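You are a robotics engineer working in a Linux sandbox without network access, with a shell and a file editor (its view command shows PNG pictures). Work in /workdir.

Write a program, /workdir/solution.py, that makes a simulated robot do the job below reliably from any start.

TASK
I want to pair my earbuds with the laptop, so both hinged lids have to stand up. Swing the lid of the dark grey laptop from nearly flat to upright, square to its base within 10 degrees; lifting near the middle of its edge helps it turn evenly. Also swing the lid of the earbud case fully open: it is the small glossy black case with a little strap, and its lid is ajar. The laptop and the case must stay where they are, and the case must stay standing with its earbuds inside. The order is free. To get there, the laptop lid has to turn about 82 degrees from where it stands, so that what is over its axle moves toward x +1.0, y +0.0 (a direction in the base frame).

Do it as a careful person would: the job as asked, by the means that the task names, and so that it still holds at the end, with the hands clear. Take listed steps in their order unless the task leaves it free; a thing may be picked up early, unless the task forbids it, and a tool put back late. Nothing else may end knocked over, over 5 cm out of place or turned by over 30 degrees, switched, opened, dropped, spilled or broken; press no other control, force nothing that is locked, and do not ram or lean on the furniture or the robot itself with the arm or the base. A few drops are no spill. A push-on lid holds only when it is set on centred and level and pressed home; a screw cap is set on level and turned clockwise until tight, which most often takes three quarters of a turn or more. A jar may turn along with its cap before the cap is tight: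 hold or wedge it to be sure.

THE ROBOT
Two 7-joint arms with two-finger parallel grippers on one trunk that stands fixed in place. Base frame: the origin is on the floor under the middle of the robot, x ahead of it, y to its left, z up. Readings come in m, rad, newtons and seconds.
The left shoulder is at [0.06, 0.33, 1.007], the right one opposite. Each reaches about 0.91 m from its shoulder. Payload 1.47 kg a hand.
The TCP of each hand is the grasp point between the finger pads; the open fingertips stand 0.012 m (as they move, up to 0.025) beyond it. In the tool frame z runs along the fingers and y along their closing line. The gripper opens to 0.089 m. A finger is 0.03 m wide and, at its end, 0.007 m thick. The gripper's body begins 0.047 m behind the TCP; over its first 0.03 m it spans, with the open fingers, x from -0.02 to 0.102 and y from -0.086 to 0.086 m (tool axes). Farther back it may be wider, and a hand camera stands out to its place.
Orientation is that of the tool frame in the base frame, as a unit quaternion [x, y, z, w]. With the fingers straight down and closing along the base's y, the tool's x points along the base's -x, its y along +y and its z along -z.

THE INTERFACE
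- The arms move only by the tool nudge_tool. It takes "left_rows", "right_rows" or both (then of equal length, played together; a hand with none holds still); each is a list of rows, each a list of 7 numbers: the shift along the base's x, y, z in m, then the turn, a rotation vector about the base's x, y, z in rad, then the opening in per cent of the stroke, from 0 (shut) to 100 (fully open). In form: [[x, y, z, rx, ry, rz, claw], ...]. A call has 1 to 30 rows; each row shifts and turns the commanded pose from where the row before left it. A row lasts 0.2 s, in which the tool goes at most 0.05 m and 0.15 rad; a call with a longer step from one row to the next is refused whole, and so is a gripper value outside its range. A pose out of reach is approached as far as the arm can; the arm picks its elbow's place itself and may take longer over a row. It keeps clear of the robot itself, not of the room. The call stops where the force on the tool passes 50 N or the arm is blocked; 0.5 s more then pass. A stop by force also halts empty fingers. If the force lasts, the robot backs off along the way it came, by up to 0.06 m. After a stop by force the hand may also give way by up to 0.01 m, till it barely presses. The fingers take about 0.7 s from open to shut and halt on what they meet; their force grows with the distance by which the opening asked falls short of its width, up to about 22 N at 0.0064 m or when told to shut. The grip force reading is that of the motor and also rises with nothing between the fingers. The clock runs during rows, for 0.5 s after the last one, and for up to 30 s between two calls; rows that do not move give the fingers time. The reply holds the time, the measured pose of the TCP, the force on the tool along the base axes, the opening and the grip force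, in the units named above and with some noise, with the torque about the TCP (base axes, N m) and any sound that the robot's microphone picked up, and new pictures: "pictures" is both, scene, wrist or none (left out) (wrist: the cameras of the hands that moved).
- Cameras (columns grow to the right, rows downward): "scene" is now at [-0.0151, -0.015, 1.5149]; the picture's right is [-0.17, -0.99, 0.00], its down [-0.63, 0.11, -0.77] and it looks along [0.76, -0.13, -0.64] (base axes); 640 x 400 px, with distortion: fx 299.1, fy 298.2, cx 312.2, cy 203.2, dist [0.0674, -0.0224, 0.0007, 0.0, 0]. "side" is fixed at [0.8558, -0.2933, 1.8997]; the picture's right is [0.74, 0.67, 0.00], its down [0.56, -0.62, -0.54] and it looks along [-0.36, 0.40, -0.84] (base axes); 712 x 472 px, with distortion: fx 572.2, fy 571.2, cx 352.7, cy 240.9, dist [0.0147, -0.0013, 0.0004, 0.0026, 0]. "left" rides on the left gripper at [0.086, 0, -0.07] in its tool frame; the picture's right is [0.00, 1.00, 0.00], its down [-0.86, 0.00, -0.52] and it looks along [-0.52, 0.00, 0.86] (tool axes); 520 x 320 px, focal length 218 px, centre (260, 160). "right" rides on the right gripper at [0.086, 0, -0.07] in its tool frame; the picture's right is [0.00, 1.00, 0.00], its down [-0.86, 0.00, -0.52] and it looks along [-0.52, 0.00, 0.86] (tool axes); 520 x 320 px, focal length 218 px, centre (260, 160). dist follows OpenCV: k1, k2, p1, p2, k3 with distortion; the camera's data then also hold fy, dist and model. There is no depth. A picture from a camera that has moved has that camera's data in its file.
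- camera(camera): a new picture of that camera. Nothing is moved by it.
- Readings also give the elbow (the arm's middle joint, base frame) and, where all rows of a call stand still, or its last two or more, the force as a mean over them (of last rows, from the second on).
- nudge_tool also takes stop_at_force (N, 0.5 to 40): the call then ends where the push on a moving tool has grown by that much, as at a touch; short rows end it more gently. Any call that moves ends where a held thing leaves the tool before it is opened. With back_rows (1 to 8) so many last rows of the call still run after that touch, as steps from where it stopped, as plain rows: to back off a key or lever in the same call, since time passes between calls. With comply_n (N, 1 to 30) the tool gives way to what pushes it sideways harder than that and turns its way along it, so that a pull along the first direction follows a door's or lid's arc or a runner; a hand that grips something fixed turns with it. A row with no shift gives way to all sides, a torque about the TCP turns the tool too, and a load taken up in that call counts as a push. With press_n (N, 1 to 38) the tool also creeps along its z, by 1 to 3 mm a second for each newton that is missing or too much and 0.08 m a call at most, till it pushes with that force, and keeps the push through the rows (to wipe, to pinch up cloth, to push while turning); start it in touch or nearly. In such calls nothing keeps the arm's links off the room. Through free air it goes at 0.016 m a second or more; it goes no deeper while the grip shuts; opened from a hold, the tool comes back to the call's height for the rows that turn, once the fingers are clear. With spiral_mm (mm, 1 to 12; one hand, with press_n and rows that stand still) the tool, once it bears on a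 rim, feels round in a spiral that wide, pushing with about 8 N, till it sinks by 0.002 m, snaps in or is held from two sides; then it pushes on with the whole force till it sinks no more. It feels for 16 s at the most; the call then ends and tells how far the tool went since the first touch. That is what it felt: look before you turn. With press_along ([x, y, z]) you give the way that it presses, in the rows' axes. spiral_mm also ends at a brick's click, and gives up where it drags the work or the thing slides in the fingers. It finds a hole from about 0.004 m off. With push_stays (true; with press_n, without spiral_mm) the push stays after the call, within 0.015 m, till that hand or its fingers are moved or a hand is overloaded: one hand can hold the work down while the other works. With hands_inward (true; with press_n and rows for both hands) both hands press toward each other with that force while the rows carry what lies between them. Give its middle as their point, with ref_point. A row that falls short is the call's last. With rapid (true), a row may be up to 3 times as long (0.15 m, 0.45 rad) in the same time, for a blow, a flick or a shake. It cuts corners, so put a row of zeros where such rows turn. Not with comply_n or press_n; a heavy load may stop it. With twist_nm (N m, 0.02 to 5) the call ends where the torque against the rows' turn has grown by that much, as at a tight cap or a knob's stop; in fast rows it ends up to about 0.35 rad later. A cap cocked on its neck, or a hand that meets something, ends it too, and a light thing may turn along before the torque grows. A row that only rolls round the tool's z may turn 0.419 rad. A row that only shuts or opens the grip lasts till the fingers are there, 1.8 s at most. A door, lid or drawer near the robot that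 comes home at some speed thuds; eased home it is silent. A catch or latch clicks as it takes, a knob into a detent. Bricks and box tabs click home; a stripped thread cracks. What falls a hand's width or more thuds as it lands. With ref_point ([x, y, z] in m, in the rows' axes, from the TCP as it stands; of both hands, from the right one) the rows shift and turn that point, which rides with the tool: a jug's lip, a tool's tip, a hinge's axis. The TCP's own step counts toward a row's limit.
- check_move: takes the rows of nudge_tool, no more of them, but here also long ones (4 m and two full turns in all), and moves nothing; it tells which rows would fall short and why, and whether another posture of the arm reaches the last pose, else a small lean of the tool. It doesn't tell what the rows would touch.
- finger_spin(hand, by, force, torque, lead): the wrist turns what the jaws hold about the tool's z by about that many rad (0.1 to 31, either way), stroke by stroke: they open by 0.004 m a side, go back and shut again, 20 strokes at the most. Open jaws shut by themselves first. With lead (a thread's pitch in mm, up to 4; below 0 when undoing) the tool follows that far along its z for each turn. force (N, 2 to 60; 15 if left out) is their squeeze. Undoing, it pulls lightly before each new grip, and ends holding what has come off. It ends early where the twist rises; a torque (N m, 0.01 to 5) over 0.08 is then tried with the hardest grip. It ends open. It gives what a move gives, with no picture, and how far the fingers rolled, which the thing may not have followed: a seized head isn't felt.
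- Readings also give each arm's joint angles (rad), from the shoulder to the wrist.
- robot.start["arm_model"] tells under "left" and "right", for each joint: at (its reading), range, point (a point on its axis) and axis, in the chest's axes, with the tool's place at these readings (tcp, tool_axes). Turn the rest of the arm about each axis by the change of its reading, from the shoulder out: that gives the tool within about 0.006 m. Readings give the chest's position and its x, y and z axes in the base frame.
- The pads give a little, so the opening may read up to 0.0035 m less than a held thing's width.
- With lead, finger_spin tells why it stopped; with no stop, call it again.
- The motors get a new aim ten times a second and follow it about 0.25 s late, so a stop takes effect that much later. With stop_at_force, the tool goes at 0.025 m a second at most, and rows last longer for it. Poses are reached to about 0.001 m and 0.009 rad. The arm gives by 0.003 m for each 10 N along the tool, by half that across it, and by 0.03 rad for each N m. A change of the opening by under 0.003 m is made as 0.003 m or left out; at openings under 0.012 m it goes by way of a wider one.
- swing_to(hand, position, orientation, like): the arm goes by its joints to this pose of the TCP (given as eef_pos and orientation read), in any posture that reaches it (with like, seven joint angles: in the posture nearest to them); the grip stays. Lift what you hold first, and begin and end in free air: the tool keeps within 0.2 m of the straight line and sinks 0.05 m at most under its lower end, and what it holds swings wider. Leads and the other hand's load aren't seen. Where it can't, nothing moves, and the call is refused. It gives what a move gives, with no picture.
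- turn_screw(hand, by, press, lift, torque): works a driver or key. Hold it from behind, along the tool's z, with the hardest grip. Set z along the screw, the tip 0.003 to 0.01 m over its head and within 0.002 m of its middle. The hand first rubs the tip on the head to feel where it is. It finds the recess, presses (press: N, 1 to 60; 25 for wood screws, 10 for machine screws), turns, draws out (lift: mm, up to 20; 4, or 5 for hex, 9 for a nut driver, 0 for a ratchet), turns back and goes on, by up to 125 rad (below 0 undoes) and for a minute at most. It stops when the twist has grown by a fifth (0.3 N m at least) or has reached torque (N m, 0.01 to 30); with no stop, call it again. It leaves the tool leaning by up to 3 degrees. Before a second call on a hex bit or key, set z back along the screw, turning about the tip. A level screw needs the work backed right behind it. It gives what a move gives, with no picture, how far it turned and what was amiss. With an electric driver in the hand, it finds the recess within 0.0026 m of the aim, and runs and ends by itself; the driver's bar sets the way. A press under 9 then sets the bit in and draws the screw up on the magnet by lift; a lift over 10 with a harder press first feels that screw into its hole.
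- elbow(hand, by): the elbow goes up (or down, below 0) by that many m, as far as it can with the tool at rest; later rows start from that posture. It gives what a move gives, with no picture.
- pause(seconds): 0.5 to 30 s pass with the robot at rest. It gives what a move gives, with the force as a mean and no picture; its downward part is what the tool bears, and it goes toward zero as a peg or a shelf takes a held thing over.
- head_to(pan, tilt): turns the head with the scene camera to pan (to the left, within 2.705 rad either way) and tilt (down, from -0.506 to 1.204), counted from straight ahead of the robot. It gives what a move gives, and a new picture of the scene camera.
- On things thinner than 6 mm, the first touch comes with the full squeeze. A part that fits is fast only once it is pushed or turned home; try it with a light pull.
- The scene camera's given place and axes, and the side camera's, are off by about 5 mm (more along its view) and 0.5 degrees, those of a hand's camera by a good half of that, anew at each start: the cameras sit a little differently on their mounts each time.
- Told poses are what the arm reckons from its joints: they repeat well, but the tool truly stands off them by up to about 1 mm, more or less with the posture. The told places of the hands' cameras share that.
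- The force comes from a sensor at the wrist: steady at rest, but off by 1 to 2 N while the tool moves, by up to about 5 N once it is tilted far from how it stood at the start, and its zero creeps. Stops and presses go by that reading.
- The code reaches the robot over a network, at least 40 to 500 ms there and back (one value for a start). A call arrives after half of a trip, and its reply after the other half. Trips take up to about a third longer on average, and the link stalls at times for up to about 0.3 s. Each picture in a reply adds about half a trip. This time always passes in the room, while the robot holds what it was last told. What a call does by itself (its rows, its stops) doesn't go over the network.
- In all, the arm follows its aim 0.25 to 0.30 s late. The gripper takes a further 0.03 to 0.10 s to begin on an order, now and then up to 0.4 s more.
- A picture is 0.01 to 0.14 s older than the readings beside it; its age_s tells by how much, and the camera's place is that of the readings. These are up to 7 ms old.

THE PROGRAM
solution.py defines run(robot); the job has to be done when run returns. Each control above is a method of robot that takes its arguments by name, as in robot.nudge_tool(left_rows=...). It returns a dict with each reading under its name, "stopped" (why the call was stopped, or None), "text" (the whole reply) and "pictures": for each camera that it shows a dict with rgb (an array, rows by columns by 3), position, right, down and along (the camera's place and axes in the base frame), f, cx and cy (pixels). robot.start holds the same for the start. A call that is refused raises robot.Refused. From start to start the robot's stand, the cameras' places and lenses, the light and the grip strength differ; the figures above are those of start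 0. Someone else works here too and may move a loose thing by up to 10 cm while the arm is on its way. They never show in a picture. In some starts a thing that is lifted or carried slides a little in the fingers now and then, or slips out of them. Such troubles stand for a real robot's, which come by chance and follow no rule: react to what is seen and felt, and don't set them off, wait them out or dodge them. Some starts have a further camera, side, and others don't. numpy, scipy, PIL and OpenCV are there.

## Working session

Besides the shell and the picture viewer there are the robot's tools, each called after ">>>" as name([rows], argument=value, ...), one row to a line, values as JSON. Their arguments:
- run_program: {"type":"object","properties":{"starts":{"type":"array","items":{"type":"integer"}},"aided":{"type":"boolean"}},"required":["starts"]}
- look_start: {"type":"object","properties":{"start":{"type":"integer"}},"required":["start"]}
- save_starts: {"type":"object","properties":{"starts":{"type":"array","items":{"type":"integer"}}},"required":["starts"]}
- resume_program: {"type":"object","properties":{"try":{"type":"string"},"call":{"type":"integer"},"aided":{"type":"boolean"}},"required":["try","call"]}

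Start 0 reads:
t: 0.0
left_eef_pos: [0.2727, 0.1679, 1.3025]
left_orientation: [0.0, 1.0, 0.0, 0.0]
left_wrist_force: [0.0, 0.0, 0.0]
left_ft_torque: [0.0, 0.0, 0.0]
left_grip_width: 0.0888
left_finger_force: 0.0
left_joint angles: [0.904, -0.37, -0.145, 1.365, -0.063, 2.143, -2.407]
left_elbow: [0.03, 0.38, 1.299]
right_eef_pos: [0.3118, -0.0749, 1.325]
right_orientation: [0.0, 1.0, 0.0, 0.0]
right_wrist_force: [0.0, 0.0, 0.0]
right_ft_torque: [0.0, 0.0, 0.0]
right_grip_width: 0.0888
right_finger_force: 0.0
right_joint angles: [0.705, 0.035, 0.093, 0.864, -0.005, 2.243, -2.346]
right_elbow: [0.1039, -0.2859, 1.2982]
chest position: [-0.0002, -0.0, 1.0069]
chest axes: [[1.0, -0.0002, 0.0], [0.0002, 1.0, 0.0], [0.0, 0.0, 1.0]]
head pan, tilt: [-0.171, 0.688]
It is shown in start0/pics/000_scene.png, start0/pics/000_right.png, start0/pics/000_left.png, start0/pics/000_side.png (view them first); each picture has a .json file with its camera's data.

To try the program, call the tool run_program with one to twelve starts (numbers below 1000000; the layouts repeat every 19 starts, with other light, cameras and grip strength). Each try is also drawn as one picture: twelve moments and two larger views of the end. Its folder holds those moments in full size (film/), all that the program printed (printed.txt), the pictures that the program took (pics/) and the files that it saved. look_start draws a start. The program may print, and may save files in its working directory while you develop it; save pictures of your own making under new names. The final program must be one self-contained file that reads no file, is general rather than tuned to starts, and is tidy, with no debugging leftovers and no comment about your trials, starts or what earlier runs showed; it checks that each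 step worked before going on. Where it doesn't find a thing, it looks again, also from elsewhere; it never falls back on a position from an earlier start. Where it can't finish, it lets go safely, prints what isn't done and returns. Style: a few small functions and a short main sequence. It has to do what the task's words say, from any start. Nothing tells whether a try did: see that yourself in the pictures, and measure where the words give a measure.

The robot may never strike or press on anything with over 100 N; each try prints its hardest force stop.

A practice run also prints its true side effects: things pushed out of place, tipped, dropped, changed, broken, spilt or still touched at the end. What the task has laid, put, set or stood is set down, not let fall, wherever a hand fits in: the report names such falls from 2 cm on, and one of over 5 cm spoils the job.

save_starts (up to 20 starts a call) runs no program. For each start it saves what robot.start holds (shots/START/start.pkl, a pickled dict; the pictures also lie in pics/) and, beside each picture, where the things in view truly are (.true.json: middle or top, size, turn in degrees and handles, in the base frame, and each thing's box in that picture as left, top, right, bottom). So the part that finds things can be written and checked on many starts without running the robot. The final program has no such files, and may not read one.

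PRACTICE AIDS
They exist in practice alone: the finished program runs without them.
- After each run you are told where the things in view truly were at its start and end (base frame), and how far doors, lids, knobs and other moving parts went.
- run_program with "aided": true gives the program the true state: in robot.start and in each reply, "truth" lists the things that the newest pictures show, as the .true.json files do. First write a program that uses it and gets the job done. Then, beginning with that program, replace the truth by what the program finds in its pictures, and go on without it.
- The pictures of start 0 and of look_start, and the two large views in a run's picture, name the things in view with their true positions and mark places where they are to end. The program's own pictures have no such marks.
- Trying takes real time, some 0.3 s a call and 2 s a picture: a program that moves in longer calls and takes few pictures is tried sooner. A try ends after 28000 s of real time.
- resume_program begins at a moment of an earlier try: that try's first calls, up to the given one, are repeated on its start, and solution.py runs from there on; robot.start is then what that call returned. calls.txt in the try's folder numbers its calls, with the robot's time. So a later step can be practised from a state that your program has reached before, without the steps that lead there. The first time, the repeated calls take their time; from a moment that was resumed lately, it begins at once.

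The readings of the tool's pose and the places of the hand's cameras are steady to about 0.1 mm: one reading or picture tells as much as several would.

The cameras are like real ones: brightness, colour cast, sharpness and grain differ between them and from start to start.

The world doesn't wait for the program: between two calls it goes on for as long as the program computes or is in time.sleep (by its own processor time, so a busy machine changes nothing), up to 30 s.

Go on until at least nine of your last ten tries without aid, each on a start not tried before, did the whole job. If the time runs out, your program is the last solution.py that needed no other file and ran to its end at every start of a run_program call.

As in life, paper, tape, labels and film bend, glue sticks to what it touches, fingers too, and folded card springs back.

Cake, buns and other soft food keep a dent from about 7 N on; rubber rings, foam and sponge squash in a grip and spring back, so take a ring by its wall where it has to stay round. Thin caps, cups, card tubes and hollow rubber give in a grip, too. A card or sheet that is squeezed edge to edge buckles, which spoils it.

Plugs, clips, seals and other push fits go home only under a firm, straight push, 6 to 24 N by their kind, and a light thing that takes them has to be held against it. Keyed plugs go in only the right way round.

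```bash
cd /workdir; ls -laR . | head -50; cat start0/pics/*.json; nproc; python3 -c "import numpy, scipy, cv2, sys; print(sys.version, numpy.__version__, scipy.__version__, cv2.__version__)"; pip list 2>/dev/null
```

```text
.:
total 16
drwxr-xr-x  4 agent agent 4096 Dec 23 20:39 .
drwxr-xr-x 22 root  root  4096 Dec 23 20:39 ..
drwxr-xr-x  2 agent agent 4096 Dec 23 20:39 pics
drwxr-xr-x  3 agent agent 4096 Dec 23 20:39 start0

./pics:
total 8
drwxr-xr-x 2 agent agent 4096 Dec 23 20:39 .
drwxr-xr-x 4 agent agent 4096 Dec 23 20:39 ..

./start0:
total 12
drwxr-xr-x 3 agent agent 4096 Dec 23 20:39 .
drwxr-xr-x 4 agent agent 4096 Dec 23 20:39 ..
drwxr-xr-x 2 agent agent 4096 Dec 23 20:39 pics

./start0/pics:
total 1304
drwxr-xr-x 2 agent agent   4096 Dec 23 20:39 .
drwxr-xr-x 3 agent agent   4096 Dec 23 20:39 ..
-rw-r--r-- 1 agent agent    197 Jan  1  1970 000_left.json
-rw-r--r-- 1 agent agent 226389 Jan  1  1970 000_left.png
-rw-r--r-- 1 agent agent    197 Jan  1  1970 000_right.json
-rw-r--r-- 1 agent agent 249511 Jan  1  1970 000_right.png
-rw-r--r-- 1 agent agent    274 Jan  1  1970 000_scene.json
-rw-r--r-- 1 agent agent 346872 Jan  1  1970 000_scene.png
-rw-r--r-- 1 agent agent    276 Jan  1  1970 000_side.json
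-rw-r--r-- 1 agent agent 482554 Jan  1  1970 000_side.png
{"position": [0.1862, 0.1671, 1.3732], "right": [0.0012, 1.0, -0.0002], "down": [0.8556, -0.0009, 0.5177], "along": [0.5177, -0.0008, -0.8556], "f": 217.7, "cx": 260.0, "cy": 160.0, "age_s": 0.039}{"position": [0.2247, -0.0747, 1.3953], "right": [0.0013, 1.0, -0.0001], "down": [0.8555, -0.001, 0.5178], "along": [0.5178, -0.0008, -0.8555], "f": 217.7, "cx": 260.0, "cy": 160.0, "age_s": 0.027}{"position": [-0.0151, -0.015, 1.5149], "right": [-0.1704, -0.9854, 0.0], "down": [-0.6259, 0.1082, -0.7723], "along": [0.761, -0.1316, -0.6352], "f": 299.1, "cx": 312.2, "cy": 203.2, "fy": 298.2, "dist": [0.0674, -0.0224, 0.0007, 0.0, 0], "model": "radial", "age_s": 0.042}{"position": [0.8558, -0.2933, 1.8997], "right": [0.7409, 0.6717, 0.0], "down": [0.5649, -0.6231, -0.5409], "along": [-0.3633, 0.4007, -0.8411], "f": 572.2, "cx": 352.7, "cy": 240.9, "fy": 571.2, "dist": [0.0147, -0.0013, 0.0004, 0.0026, 0], "model": "radial", "age_s": 0.034}2
3.13.15 (main, Aug  5 2026, 12:25:43) [GCC 15.3.0] 2.3.5 1.16.1 4.12.0
```

View /workdir/start0/pics/000_scene.png

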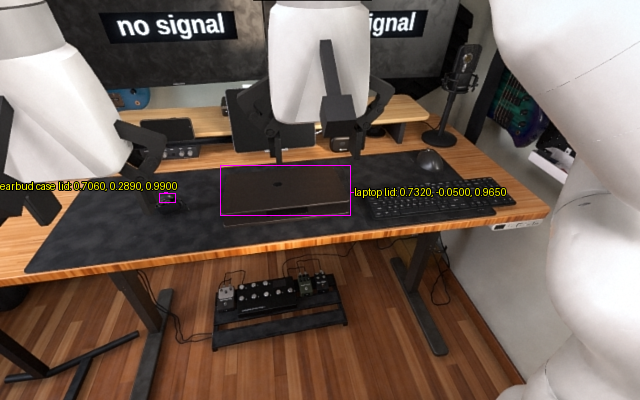

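View /workdir/start0/pics/000_side.png

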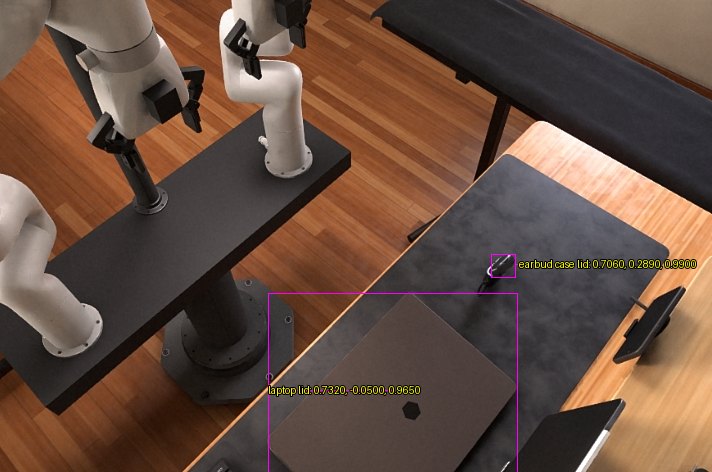

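View /workdir/start0/pics/000_right.png

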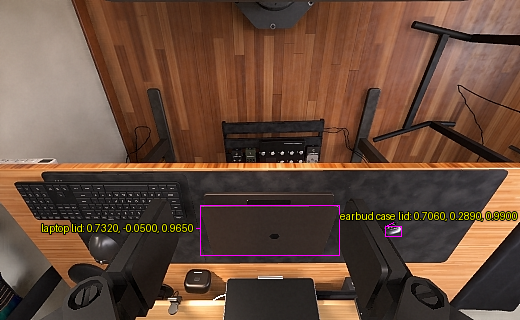

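View /workdir/start0/pics/000_left.png

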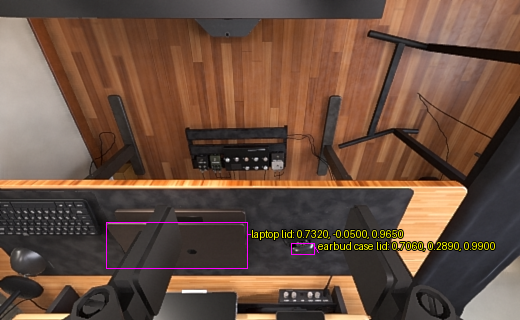

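>>> save_starts(starts=[0,1,2,3,4,5,6,7,8,9,10,11,12,13,14,15,16,17,18])

```text
shots/0: start.pkl, pics/000_scene.true.json, pics/000_right.true.json, pics/000_left.true.json, pics/000_side.true.json
shots/1: start.pkl, pics/000_scene.true.json, pics/000_right.true.json, pics/000_left.true.json, pics/000_side.true.json
shots/2: start.pkl, pics/000_scene.true.json, pics/000_right.true.json, pics/000_left.true.json, pics/000_side.true.json
shots/3: start.pkl, pics/000_scene.true.json, pics/000_right.true.json, pics/000_left.true.json, pics/000_side.true.json
shots/4: start.pkl, pics/000_scene.true.json, pics/000_right.true.json, pics/000_left.true.json, pics/000_side.true.json
shots/5: start.pkl, pics/000_scene.true.json, pics/000_right.true.json, pics/000_left.true.json, pics/000_side.true.json
shots/6: start.pkl, pics/000_scene.true.json, pics/000_right.true.json, pics/000_left.true.json, pics/000_side.true.json
shots/7: start.pkl, pics/000_scene.true.json, pics/000_right.true.json, pics/000_left.true.json, pics/000_side.true.json
shots/8: start.pkl, pics/000_scene.true.json, pics/000_right.true.json, pics/000_left.true.json, pics/000_side.true.json
shots/9: start.pkl, pics/000_scene.true.json, pics/000_right.true.json, pics/000_left.true.json, pics/000_side.true.json
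shots/10: start.pkl, pics/000_scene.true.json, pics/000_right.true.json, pics/000_left.true.json, pics/000_side.true.json
shots/11: start.pkl, pics/000_scene.true.json, pics/000_right.true.json, pics/000_left.true.json, pics/000_side.true.json
shots/12: start.pkl, pics/000_scene.true.json, pics/000_right.true.json, pics/000_left.true.json, pics/000_side.true.json
shots/13: start.pkl, pics/000_scene.true.json, pics/000_right.true.json, pics/000_left.true.json, pics/000_side.true.json
shots/14: start.pkl, pics/000_scene.true.json, pics/000_right.true.json, pics/000_left.true.json, pics/000_side.true.json
shots/15: start.pkl, pics/000_scene.true.json, pics/000_right.true.json, pics/000_left.true.json, pics/000_side.true.json
shots/16: start.pkl, pics/000_scene.true.json, pics/000_right.true.json, pics/000_left.true.json, pics/000_side.true.json
shots/17: start.pkl, pics/000_scene.true.json, pics/000_right.true.json, pics/000_left.true.json, pics/000_side.true.json
shots/18: start.pkl, pics/000_scene.true.json, pics/000_right.true.json, pics/000_left.true.json, pics/000_side.true.json
```

```bash
cd /workdir; ls shots/0 shots/0/pics; cat shots/0/pics/000_scene.true.json; echo; cat shots/0/pics/000_side.true.json; echo; python3 -c "
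import pickle
s=pickle.load(open('shots/0/start.pkl','rb'))
for k,v in s.items():
    if k=='pictures':
        for c,p in v.items(): print(c,{a:(b if a!='rgb' else b.shape) for a,b in p.items()})
    else: print(k,v)
"
```

```text
shots/0:
pics
start.pkl

shots/0/pics:
000_left.json
000_left.png
000_left.true.json
000_right.json
000_right.png
000_right.true.json
000_scene.json
000_scene.png
000_scene.true.json
000_side.json
000_side.png
000_side.true.json
{"time_s": 0.0, "things": [{"name": "laptop lid", "centre": [0.732, -0.05, 0.965], "handles": [[0.609, -0.05, 0.983]], "moves": "turns", "axis": [0.0, 1.0, 0.0], "pivot": [0.852, -0.05, 0.945], "now": 8.3, "shut_open": [0.0, 125.0], "box": [220, 165, 350, 215]}, {"name": "earbud case lid", "centre": [0.706, 0.289, 0.99], "handles": [[0.692, 0.288, 0.987]], "moves": "turns", "axis": [0.01, 0.95, -0.3], "pivot": [0.712, 0.284, 0.973], "now": 29.9, "shut_open": [0.0, 95.0], "box": [159, 193, 175, 202]}]}
{"time_s": 0.0, "things": [{"name": "laptop lid", "centre": [0.732, -0.05, 0.965], "handles": [[0.609, -0.05, 0.983]], "moves": "turns", "axis": [0.0, 1.0, 0.0], "pivot": [0.852, -0.05, 0.945], "now": 8.3, "shut_open": [0.0, 125.0], "box": [268, 293, 517, 484]}, {"name": "earbud case lid", "centre": [0.706, 0.289, 0.99], "handles": [[0.692, 0.288, 0.987]], "moves": "turns", "axis": [0.01, 0.95, -0.3], "pivot": [0.712, 0.284, 0.973], "now": 29.9, "shut_open": [0.0, 95.0], "box": [491, 254, 515, 277]}]}
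stopped None
text t: 0.0
left_eef_pos: [0.2727, 0.1679, 1.3025]
left_orientation: [0.0, 1.0, 0.0, 0.0]
left_wrist_force: [0.0, 0.0, 0.0]
left_ft_torque: [0.0, 0.0, 0.0]
left_grip_width: 0.0888
left_finger_force: 0.0
left_joint angles: [0.904, -0.37, -0.145, 1.365, -0.063, 2.143, -2.407]
left_elbow: [0.03, 0.38, 1.299]
right_eef_pos: [0.3118, -0.0749, 1.325]
right_orientation: [0.0, 1.0, 0.0, 0.0]
right_wrist_force: [0.0, 0.0, 0.0]
right_ft_torque: [0.0, 0.0, 0.0]
right_grip_width: 0.0888
right_finger_force: 0.0
right_joint angles: [0.705, 0.035, 0.093, 0.864, -0.005, 2.243, -2.346]
right_elbow: [0.1039, -0.2859, 1.2982]
chest position: [-0.0002, -0.0, 1.0069]
chest axes: [[1.0, -0.0002, 0.0], [0.0002, 1.0, 0.0], [0.0, 0.0, 1.0]]
head pan, tilt: [-0.171, 0.688]
t 0.0
left_eef_pos [0.2727, 0.1679, 1.3025]
left_orientation [0.0, 1.0, 0.0, 0.0]
left_wrist_force [0.0, 0.0, 0.0]
left_ft_torque [0.0, 0.0, 0.0]
left_grip_width 0.0888
left_finger_force 0.0
left_joint angles [0.904, -0.37, -0.145, 1.365, -0.063, 2.143, -2.407]
left_elbow [0.03, 0.38, 1.299]
right_eef_pos [0.3118, -0.0749, 1.325]
right_orientation [0.0, 1.0, 0.0, 0.0]
right_wrist_force [0.0, 0.0, 0.0]
right_ft_torque [0.0, 0.0, 0.0]
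right_grip_width 0.0888
right_finger_force 0.0
right_joint angles [0.705, 0.035, 0.093, 0.864, -0.005, 2.243, -2.346]
right_elbow [0.1039, -0.2859, 1.2982]
chest position [-0.0002, -0.0, 1.0069]
chest axes [[1.0, -0.0002, 0.0], [0.0002, 1.0, 0.0], [0.0, 0.0, 1.0]]
head pan, tilt [-0.171, 0.688]
scene {'position': array([-0.0151, -0.015 ,  1.5149]), 'right': array([-0.1704, -0.9854,  0.    ]), 'down': array([-0.6259,  0.1082, -0.7723]), 'along': array([ 0.761 , -0.1316, -0.6352]), 'f': 299.1, 'cx': 312.2, 'cy': 203.2, 'fy': 298.2, 'dist': array([ 0.0674, -0.0224,  0.0007,  0.    ,  0.    ]), 'model': 'radial', 'age_s': 0.042, 'rgb': (400, 640, 3)}
right {'position': array([ 0.2247, -0.0747,  1.3953]), 'right': array([ 1.3e-03,  1.0e+00, -1.0e-04]), 'down': array([ 0.8555, -0.001 ,  0.5178]), 'along': array([ 5.178e-01, -8.000e-04, -8.555e-01]), 'f': 217.7, 'cx': 260.0, 'cy': 160.0, 'age_s': 0.027, 'rgb': (320, 520, 3)}
left {'position': array([0.1862, 0.1671, 1.3732]), 'right': array([ 1.2e-03,  1.0e+00, -2.0e-04]), 'down': array([ 0.8556, -0.0009,  0.5177]), 'along': array([ 5.177e-01, -8.000e-04, -8.556e-01]), 'f': 217.7, 'cx': 260.0, 'cy': 160.0, 'age_s': 0.039, 'rgb': (320, 520, 3)}
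side {'position': array([ 0.8558, -0.2933,  1.8997]), 'right': array([0.7409, 0.6717, 0.    ]), 'down': array([ 0.5649, -0.6231, -0.5409]), 'along': array([-0.3633,  0.4007, -0.8411]), 'f': 572.2, 'cx': 352.7, 'cy': 240.9, 'fy': 571.2, 'dist': array([ 0.0147, -0.0013,  0.0004,  0.0026,  0.    ]), 'model': 'radial', 'age_s': 0.034, 'rgb': (472, 712, 3)}
arm_model {'left': {'at': [0.90391, -0.37053, -0.14539, 1.36502, -0.06248, 2.14257, -2.40768], 'range': [[-3.05433, 3.05433], [-2.02458, 2.05949], [-3.05433, 3.05433], [-0.05236, 3.15905], [-3.05433, 3.05433], [-1.65806, 3.10669], [-3.05433, 3.05433]], 'point': [[0.06, 0.33, 0.0], [0.06, 0.33, 0.0], [-0.0056, 0.4134, 0.2731], [0.0303, 0.38, 0.2919], [0.2162, 0.2187, 0.5423], [0.2162, 0.2187, 0.5423], [0.2727, 0.1677, 0.4453]], 'axis': [[0.0, 0.0, -1.0], [0.7857, 0.6186, 0.0], [0.224, -0.2845, -0.9321], [0.6939, 0.7181, -0.0525], [-0.6241, 0.5635, -0.5412], [0.6701, 0.7423, 0.0001], [-0.0001, -0.0001, 1.0]], 'slides': [False, False, False, False, False, False, False], 'tcp': [0.2727, 0.1677, 0.2955], 'tool_axes': [[-1.0, 0.0004, -0.0001], [0.0004, 1.0, 0.0001], [0.0001, 0.0001, -1.0]]}, 'right': {'at': [0.70581, 0.03508, 0.09233, 0.86411, -0.00454, 2.24275, -2.34572], 'range': [[-3.05433, 3.05433], [-2.02458, 2.05949], [-3.05433, 3.05433], [-0.05236, 3.15905], [-3.05433, 3.05433], [-1.65806, 3.10669], [-3.05433, 3.05433]], 'point': [[0.06, -0.33, 0.0], [0.06, -0.33, 0.0], [0.0678, -0.3233, 0.2928], [0.1044, -0.2858, 0.291], [0.2585, -0.129, 0.5648], [0.2585, -0.129, 0.5648], [0.3118, -0.0748, 0.4678]], 'axis': [[0.0, 0.0, 1.0], [-0.6486, 0.7611, 0.0], [0.0267, 0.0227, 0.9994], [-0.7159, 0.6982, 0.0032], [0.5479, 0.5589, 0.6224], [-0.714, 0.7002, -0.0003], [0.0002, -0.0002, -1.0]], 'slides': [False, False, False, False, False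, False, False], 'tcp': [0.3118, -0.0748, 0.318], 'tool_axes': [[-1.0, 0.0007, -0.0002], [0.0007, 1.0, -0.0002], [0.0002, -0.0002, -1.0]]}}
```

```bash
cd /workdir; for i in $(seq 0 18); do echo "== $i"; python3 -c "
import json
for t in json.load(open('shots/$i/pics/000_scene.true.json')): print(t)
" 2>&1 | cut -c1-400; done
```

```text
== 0
time_s
things
== 1
time_s
things
== 2
time_s
things
== 3
time_s
things
== 4
time_s
things
== 5
time_s
things
== 6
time_s
things
== 7
time_s
things
== 8
time_s
things
== 9
time_s
things
== 10
time_s
things
== 11
time_s
things
== 12
time_s
things
== 13
time_s
things
== 14
time_s
things
== 15
time_s
things
== 16
time_s
things
== 17
time_s
things
== 18
time_s
things
```

```bash
cd /workdir; python3 -c "
import json,pickle,numpy as np
for i in range(19):
    s=pickle.load(open(f'shots/{i}/start.pkl','rb'))
    print('==',i,list(s['pictures']),s['left_eef_pos'],s['right_eef_pos'],s['head pan, tilt'],s['chest position'])
    for t in json.load(open(f'shots/{i}/pics/000_scene.true.json'))['things']: print('  ',t['name'][:6],t['centre'],t['handles'],t['axis'],t['pivot'],t['now'],t['shut_open'])
"
python3 -c "
from PIL import Image
for cam,name in (('scene','a'),('side','b')):
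    ims=[Image.open(f'shots/{i}/pics/000_{cam}.png').resize((480,300)) for i in range(19)]
    W=Image.new('RGB',(480*4,300*5))
    for i,m in enumerate(ims): W.paste(m,(480*(i%4),300*(i//4)))
    W.save(f'/tmp/m_{cam}.png')
"
```

```text
== 0 ['scene', 'right', 'left', 'side'] [0.2727, 0.1679, 1.3025] [0.3118, -0.0749, 1.325] [-0.171, 0.688] [-0.0002, -0.0, 1.0069]
   laptop [0.732, -0.05, 0.965] [[0.609, -0.05, 0.983]] [0.0, 1.0, 0.0] [0.852, -0.05, 0.945] 8.3 [0.0, 125.0]
   earbud [0.706, 0.289, 0.99] [[0.692, 0.288, 0.987]] [0.01, 0.95, -0.3] [0.712, 0.284, 0.973] 29.9 [0.0, 95.0]
== 1 ['scene', 'right', 'left', 'side'] [0.2913, 0.132, 1.303] [0.3078, -0.09, 1.3028] [-0.113, 0.761] [0.0001, -0.0, 1.0069]
   laptop [0.632, -0.1, 0.965] [[0.509, -0.1, 0.983]] [0.0, 1.0, 0.0] [0.752, -0.1, 0.945] 8.3 [0.0, 125.0]
   earbud [0.606, 0.239, 0.99] [[0.592, 0.238, 0.987]] [0.01, 0.95, -0.3] [0.612, 0.234, 0.973] 29.9 [0.0, 95.0]
== 2 ['scene', 'right', 'left', 'side'] [0.273, 0.1667, 1.3019] [0.2973, -0.1193, 1.3025] [-0.183, 0.63] [0.0001, 0.0001, 1.0072]
   laptop [0.682, -0.1, 0.965] [[0.559, -0.1, 0.983]] [0.0, 1.0, 0.0] [0.802, -0.1, 0.945] 8.3 [0.0, 125.0]
   earbud [0.656, 0.239, 0.99] [[0.642, 0.238, 0.987]] [0.01, 0.95, -0.3] [0.662, 0.234, 0.973] 29.9 [0.0, 95.0]
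== 3 ['scene', 'right', 'left', 'side'] [0.2866, 0.1421, 1.3027] [0.3096, -0.0847, 1.302] [-0.19, 0.473] [-0.0001, 0.0001, 1.007]
   laptop [0.732, -0.05, 0.965] [[0.609, -0.05, 0.983]] [0.0, 1.0, 0.0] [0.852, -0.05, 0.945] 8.3 [0.0, 125.0]
   earbud [0.706, 0.289, 0.99] [[0.692, 0.288, 0.987]] [0.01, 0.95, -0.3] [0.712, 0.284, 0.973] 29.9 [0.0, 95.0]
== 4 ['scene', 'right', 'left', 'side'] [0.2835, 0.1479, 1.3021] [0.3112, -0.0759, 1.3021] [0.065, 0.618] [-0.0001, -0.0002, 1.0069]
   laptop [0.632, -0.1, 0.965] [[0.509, -0.1, 0.983]] [0.0, 1.0, 0.0] [0.752, -0.1, 0.945] 8.3 [0.0, 125.0]
   earbud [0.606, 0.239, 0.99] [[0.592, 0.238, 0.987]] [0.01, 0.95, -0.3] [0.612, 0.234, 0.973] 29.9 [0.0, 95.0]
== 5 ['scene', 'right', 'left', 'side'] [0.2697, 0.1714, 1.3024] [0.3111, -0.0768, 1.3022] [-0.068, 0.702] [-0.0001, -0.0, 1.007]
   laptop [0.682, -0.1, 0.965] [[0.559, -0.1, 0.983]] [0.0, 1.0, 0.0] [0.802, -0.1, 0.945] 8.3 [0.0, 125.0]
   earbud [0.656, 0.239, 0.99] [[0.642, 0.238, 0.987]] [0.01, 0.95, -0.3] [0.662, 0.234, 0.973] 29.9 [0.0, 95.0]
== 6 ['scene', 'right', 'left', 'side'] [0.2703, 0.1725, 1.3241] [0.3074, -0.0922, 1.3021] [-0.089, 0.55] [0.0001, -0.0001, 1.0069]
   laptop [0.732, -0.05, 0.965] [[0.609, -0.05, 0.983]] [0.0, 1.0, 0.0] [0.852, -0.05, 0.945] 8.3 [0.0, 125.0]
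   earbud [0.706, 0.289, 0.99] [[0.692, 0.288, 0.987]] [0.01, 0.95, -0.3] [0.712, 0.284, 0.973] 29.9 [0.0, 95.0]
== 7 ['scene', 'right', 'left', 'side'] [0.2787, 0.1578, 1.3024] [0.3043, -0.0995, 1.3274] [0.009, 0.764] [-0.0, -0.0001, 1.007]
   laptop [0.632, -0.1, 0.965] [[0.509, -0.1, 0.983]] [0.0, 1.0, 0.0] [0.752, -0.1, 0.945] 8.3 [0.0, 125.0]
   earbud [0.606, 0.239, 0.99] [[0.592, 0.238, 0.987]] [0.01, 0.95, -0.3] [0.612, 0.234, 0.973] 29.9 [0.0, 95.0]
== 8 ['scene', 'right', 'left', 'side'] [0.292, 0.1328, 1.3022] [0.3113, -0.0715, 1.3028] [-0.25, 0.639] [-0.0001, 0.0, 1.007]
   laptop [0.682, -0.1, 0.965] [[0.559, -0.1, 0.983]] [0.0, 1.0, 0.0] [0.802, -0.1, 0.945] 8.3 [0.0, 125.0]
   earbud [0.656, 0.239, 0.99] [[0.642, 0.238, 0.987]] [0.01, 0.95, -0.3] [0.662, 0.234, 0.973] 29.9 [0.0, 95.0]
== 9 ['scene', 'right', 'left', 'side'] [0.2754, 0.164, 1.3027] [0.3039, -0.1012, 1.3024] [-0.045, 0.501] [0.0, 0.0, 1.007]
   laptop [0.632, -0.1, 0.965] [[0.509, -0.1, 0.983]] [0.0, 1.0, 0.0] [0.752, -0.1, 0.945] 8.3 [0.0, 125.0]
   earbud [0.606, 0.239, 0.99] [[0.592, 0.238, 0.987]] [0.01, 0.95, -0.3] [0.612, 0.234, 0.973] 29.9 [0.0, 95.0]
== 10 ['scene', 'right', 'left', 'side'] [0.2831, 0.1499, 1.3023] [0.3109, -0.076, 1.302] [-0.005, 0.604] [-0.0, -0.0, 1.007]
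   laptop [0.682, -0.1, 0.965] [[0.559, -0.1, 0.983]] [0.0, 1.0, 0.0] [0.802, -0.1, 0.945] 8.3 [0.0, 125.0]
   earbud [0.656, 0.239, 0.99] [[0.642, 0.238, 0.987]] [0.01, 0.95, -0.3] [0.662, 0.234, 0.973] 29.9 [0.0, 95.0]
== 11 ['scene', 'right', 'left', 'side'] [0.2887, 0.1381, 1.3026] [0.2969, -0.1208, 1.3025] [0.093, 0.696] [-0.0, -0.0, 1.007]
   laptop [0.632, -0.1, 0.965] [[0.509, -0.1, 0.983]] [0.0, 1.0, 0.0] [0.752, -0.1, 0.945] 8.3 [0.0, 125.0]
   earbud [0.606, 0.239, 0.99] [[0.592, 0.238, 0.987]] [0.01, 0.95, -0.3] [0.612, 0.234, 0.973] 29.9 [0.0, 95.0]
== 12 ['scene', 'right', 'left', 'side'] [0.2725, 0.1687, 1.3351] [0.3006, -0.1104, 1.3023] [-0.199, 0.578] [-0.0001, 0.0, 1.0072]
   laptop [0.682, -0.1, 0.965] [[0.559, -0.1, 0.983]] [0.0, 1.0, 0.0] [0.802, -0.1, 0.945] 8.3 [0.0, 125.0]
   earbud [0.656, 0.239, 0.99] [[0.642, 0.238, 0.987]] [0.01, 0.95, -0.3] [0.662, 0.234, 0.973] 29.9 [0.0, 95.0]
== 13 ['scene', 'right', 'left', 'side'] [0.2952, 0.1255, 1.302] [0.3013, -0.1091, 1.3023] [-0.099, 0.607] [-0.0, -0.0, 1.0069]
   laptop [0.682, -0.1, 0.965] [[0.559, -0.1, 0.983]] [0.0, 1.0, 0.0] [0.802, -0.1, 0.945] 8.3 [0.0, 125.0]
   earbud [0.656, 0.239, 0.99] [[0.642, 0.238, 0.987]] [0.01, 0.95, -0.3] [0.662, 0.234, 0.973] 29.9 [0.0, 95.0]
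== 14 ['scene', 'right', 'left', 'side'] [0.2863, 0.1425, 1.3024] [0.3007, -0.1103, 1.3025] [-0.164, 0.681] [0.0, -0.0, 1.0071]
   laptop [0.682, -0.1, 0.965] [[0.559, -0.1, 0.983]] [0.0, 1.0, 0.0] [0.802, -0.1, 0.945] 8.3 [0.0, 125.0]
   earbud [0.656, 0.239, 0.99] [[0.642, 0.238, 0.987]] [0.01, 0.95, -0.3] [0.662, 0.234, 0.973] 29.9 [0.0, 95.0]
== 15 ['scene', 'right', 'left', 'side'] [0.2743, 0.1659, 1.336] [0.3051, -0.0979, 1.3022] [-0.185, 0.524] [-0.0, -0.0001, 1.0071]
   laptop [0.682, -0.1, 0.965] [[0.559, -0.1, 0.983]] [0.0, 1.0, 0.0] [0.802, -0.1, 0.945] 8.3 [0.0, 125.0]
   earbud [0.656, 0.239, 0.99] [[0.642, 0.238, 0.987]] [0.01, 0.95, -0.3] [0.662, 0.234, 0.973] 29.9 [0.0, 95.0]
== 16 ['scene', 'right', 'left', 'side'] [0.2913, 0.1327, 1.3026] [0.3037, -0.1017, 1.3025] [-0.042, 0.449] [0.0001, 0.0001, 1.0069]
   laptop [0.682, -0.1, 0.965] [[0.559, -0.1, 0.983]] [0.0, 1.0, 0.0] [0.802, -0.1, 0.945] 8.3 [0.0, 125.0]
   earbud [0.656, 0.239, 0.99] [[0.642, 0.238, 0.987]] [0.01, 0.95, -0.3] [0.662, 0.234, 0.973] 29.9 [0.0, 95.0]
== 17 ['scene', 'right', 'left', 'side'] [0.2791, 0.1577, 1.3024] [0.3055, -0.0968, 1.3027] [-0.124, 0.581] [-0.0001, -0.0, 1.007]
   laptop [0.682, -0.1, 0.965] [[0.559, -0.1, 0.983]] [0.0, 1.0, 0.0] [0.802, -0.1, 0.945] 8.3 [0.0, 125.0]
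   earbud [0.656, 0.239, 0.99] [[0.642, 0.238, 0.987]] [0.01, 0.95, -0.3] [0.662, 0.234, 0.973] 29.9 [0.0, 95.0]
== 18 ['scene', 'right', 'left', 'side'] [0.2834, 0.1497, 1.3023] [0.3069, -0.0926, 1.3024] [0.129, 0.543] [0.0003, -0.0001, 1.0071]
   laptop [0.682, -0.1, 0.965] [[0.559, -0.1, 0.983]] [0.0, 1.0, 0.0] [0.802, -0.1, 0.945] 8.3 [0.0, 125.0]
   earbud [0.656, 0.239, 0.99] [[0.642, 0.238, 0.987]] [0.01, 0.95, -0.3] [0.662, 0.234, 0.973] 29.9 [0.0, 95.0]
```

View /tmp/m_scene.png

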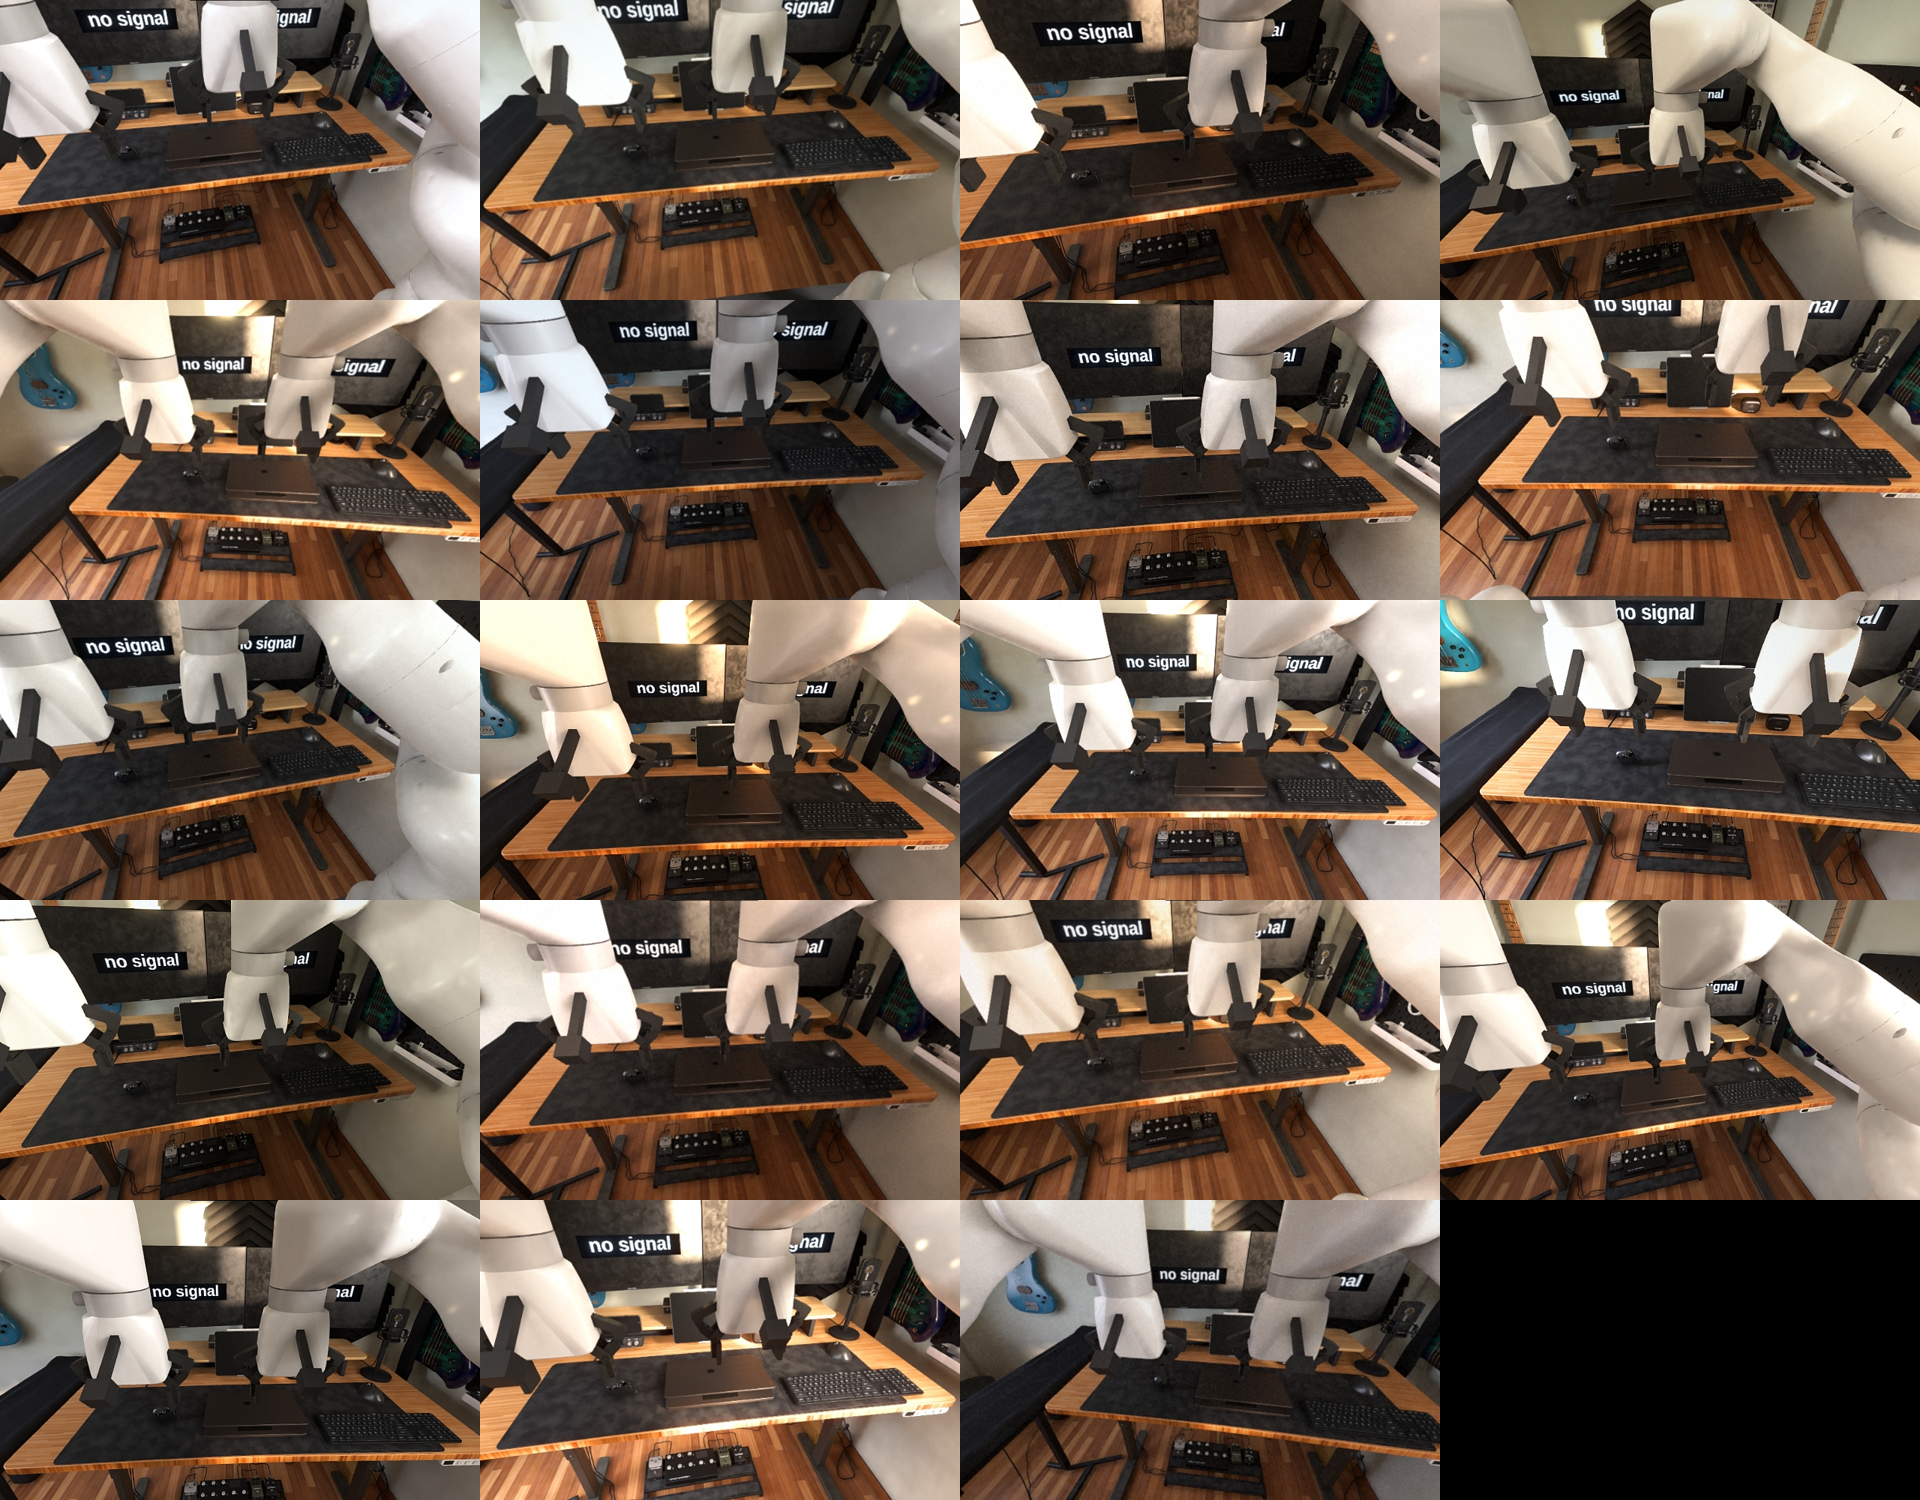

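```bash
cd /workdir; python3 -c "
from PIL import Image
import json
W=Image.new('RGB',(320*5,320*4))
for i in range(19):
    t=[t for t in json.load(open(f'shots/{i}/pics/000_side.true.json'))['things'] if 'earbud' in t['name']]
    if not t: continue
    b=t[0]['box']; cx=(b[0]+b[2])//2; cy=(b[1]+b[3])//2
    im=Image.open(f'shots/{i}/pics/000_side.png').crop((cx-40,cy-40,cx+40,cy+40)).resize((320,320),Image.BICUBIC).point(lambda v:255*(v/255)**0.6)
    W.paste(im,(320*(i%5),320*(i//5)))
W.save('/tmp/case_side.png')
"
```

```text
(no output)
```

View /tmp/case_side.png

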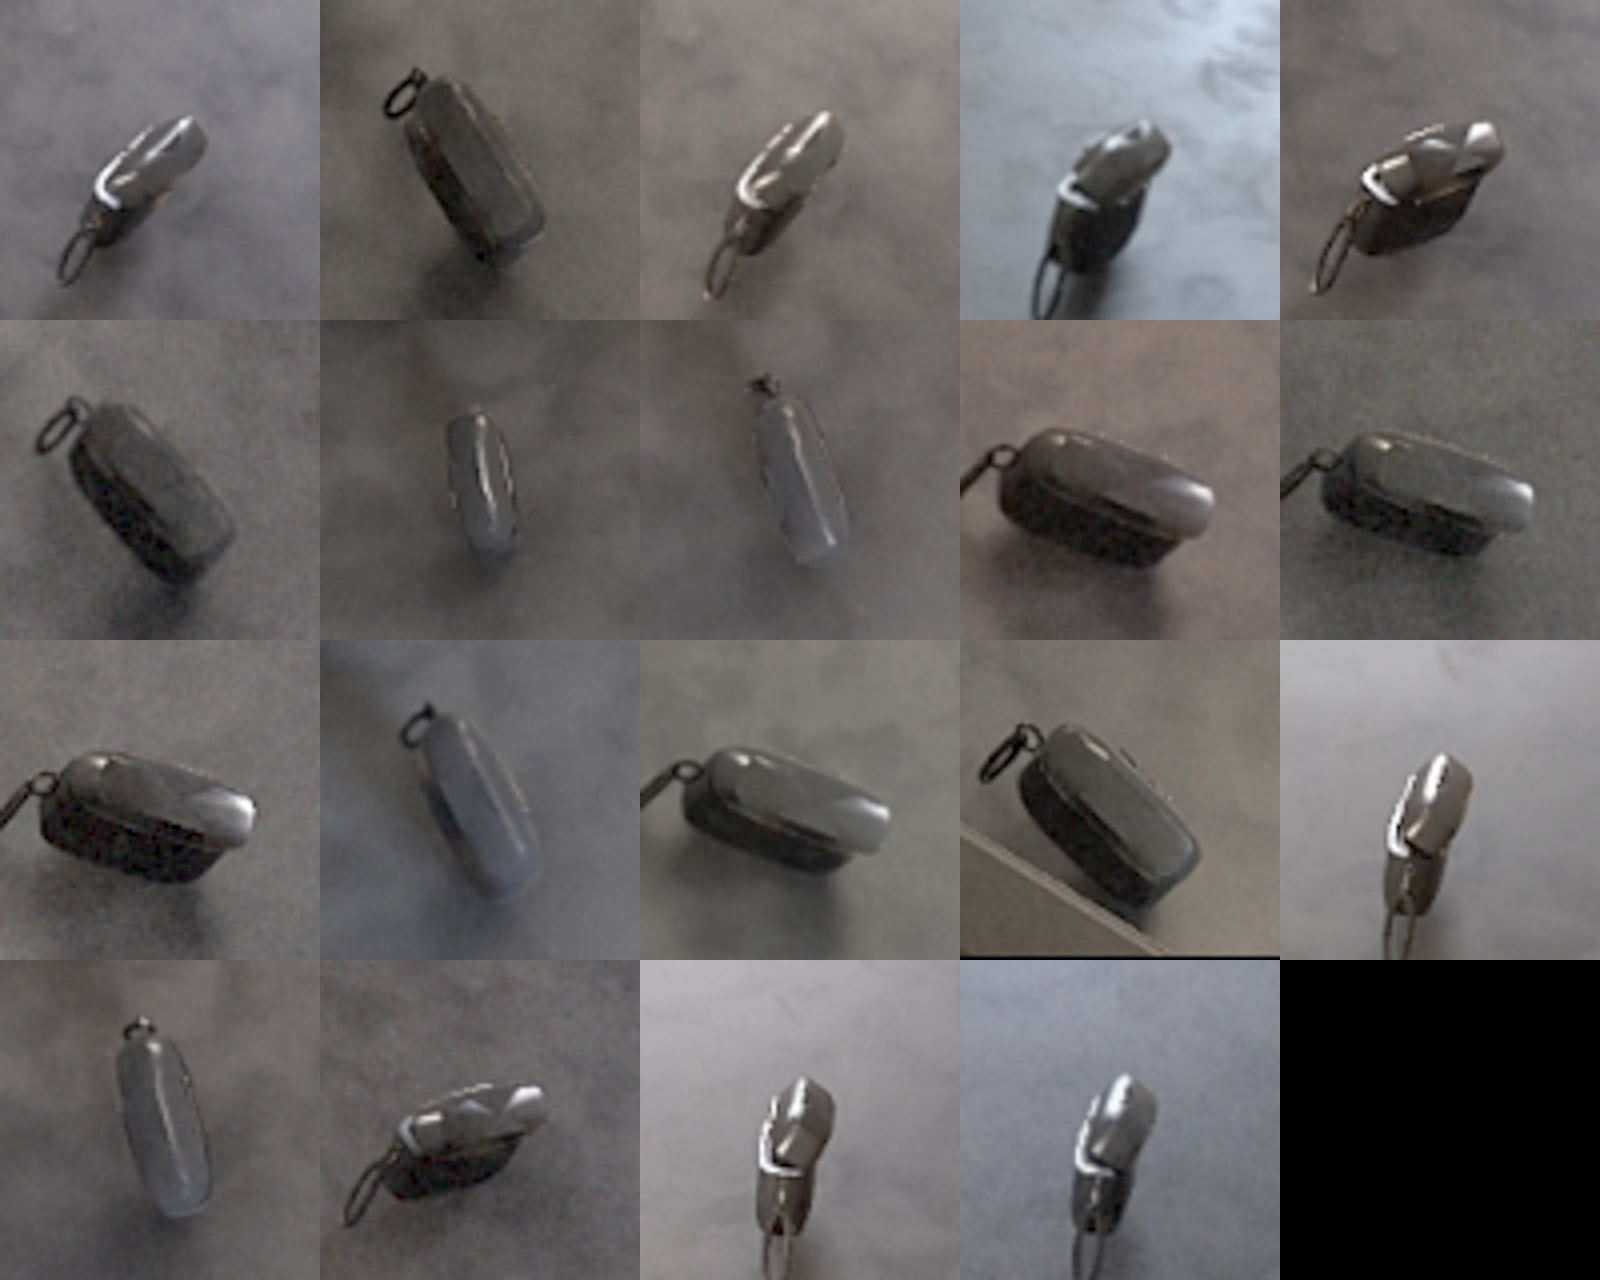

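```bash
mkdir -p /workdir/dev; cd /workdir; cat > dev/lib.py <<'EOF'
import numpy as np, pickle
from scipy.spatial.transform import Rotation as Rot
np.set_printoptions(precision=4, suppress=True)
def unit(v):
    v=np.asarray(v,float); return v/np.linalg.norm(v)
def frame(z,x):
    z=unit(z); x=np.asarray(x,float); x=unit(x-z*(x@z)); return np.column_stack([x,np.cross(z,x),z])
CAM=np.array([0.086,0,-0.07]); ALONG=unit([-0.5177,0,0.8556])
def view_pose(target,direction,dist,up):
    d=unit(direction); C=frame(d,up)
    T=frame(ALONG,[1,0,0]); R=C@T.T
    return np.asarray(target)-d*dist-R@CAM,R
class Arm:
    def __init__(s,robot,hand):
        s.robot=robot; s.hand=hand; s.last=robot.start; s.claw=100
        s.sync(robot.start)
    def sync(s,r):
        s.last=r
        s.p=np.array(r[s.hand+'_eef_pos']); s.R=Rot.from_quat(r[s.hand+'_orientation']).as_matrix()
    def swing(s,p,R,like=None):
        kw={} if like is None else dict(like=[float(v) for v in like])
        r=s.robot.swing_to(hand=s.hand,position=[float(v) for v in p],orientation=Rot.from_matrix(R).as_quat().tolist(),**kw)
        s.sync(r); return r
    def rows(s,way,claw=None,step=0.04,turn=0.13):
        if claw is not None: s.claw=claw
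        rows=[]; p,R=s.p,s.R
        for q,Q in way:
            d=np.asarray(q)-p; w=Rot.from_matrix(Q@R.T).as_rotvec()
            n=max(1,int(np.ceil(max(np.linalg.norm(d)/step,np.linalg.norm(w)/turn))))
            rows+=[[*(d/n).tolist(),*(w/n).tolist(),s.claw]]*n
            p,R=np.asarray(q),Q
        return rows
    def path(s,way,claw=None,step=0.04,turn=0.13,**kw):
        rows=s.rows(way,claw,step,turn)
        for i in range(0,len(rows),30):
            r=s.robot.nudge_tool(**{s.hand+'_rows':rows[i:i+30]},**kw); s.sync(r)
            if r['stopped']: print('STOP',r['stopped']); break
        return r
    def go(s,p,R=None,**kw):
        return s.path([(p,s.R if R is None else R)],**kw)
def thing(r,name):
    t=r['truth']
    if isinstance(t,dict): t=t.get('things',t)
    for x in t:
        if name in x['name']: return x
EOF
cat > dev/e1.py <<'EOF'
def run(robot):
    print(robot.start['truth'])
    c=np.array(thing(robot.start,'earbud')['pivot'])+[-0.01,0,-0.01]
    L=Arm(robot,'left')
    shots={}
    for name,d,dist,up in [('top',[0.3,0,-1],0.22,[-1,0,0]),('front45',[1,0,-1],0.2,[0,0,1]),('front30',[1,0,-0.6],0.17,[0,0,1]),('left',[0.0,-1,-0.7],0.18,[0,0,1]),('leftfront',[0.7,-0.7,-0.7],0.18,[0,0,1])]:
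        p,R=view_pose(c,d,dist,up)
        try:
            L.swing(p+[0,0,0.12],R)
        except robot.Refused as e:
            print(name,'refused',e); continue
        r=L.go(p,R,pictures='both')
        print(name,p,r['text'])
        shots[name]=r['pictures']
        L.go(p+[0,0,0.15],R)
    pickle.dump(shots,open('shots.pkl','wb'))
EOF
cat dev/lib.py dev/e1.py > solution.py
```

```text
(no output)
```

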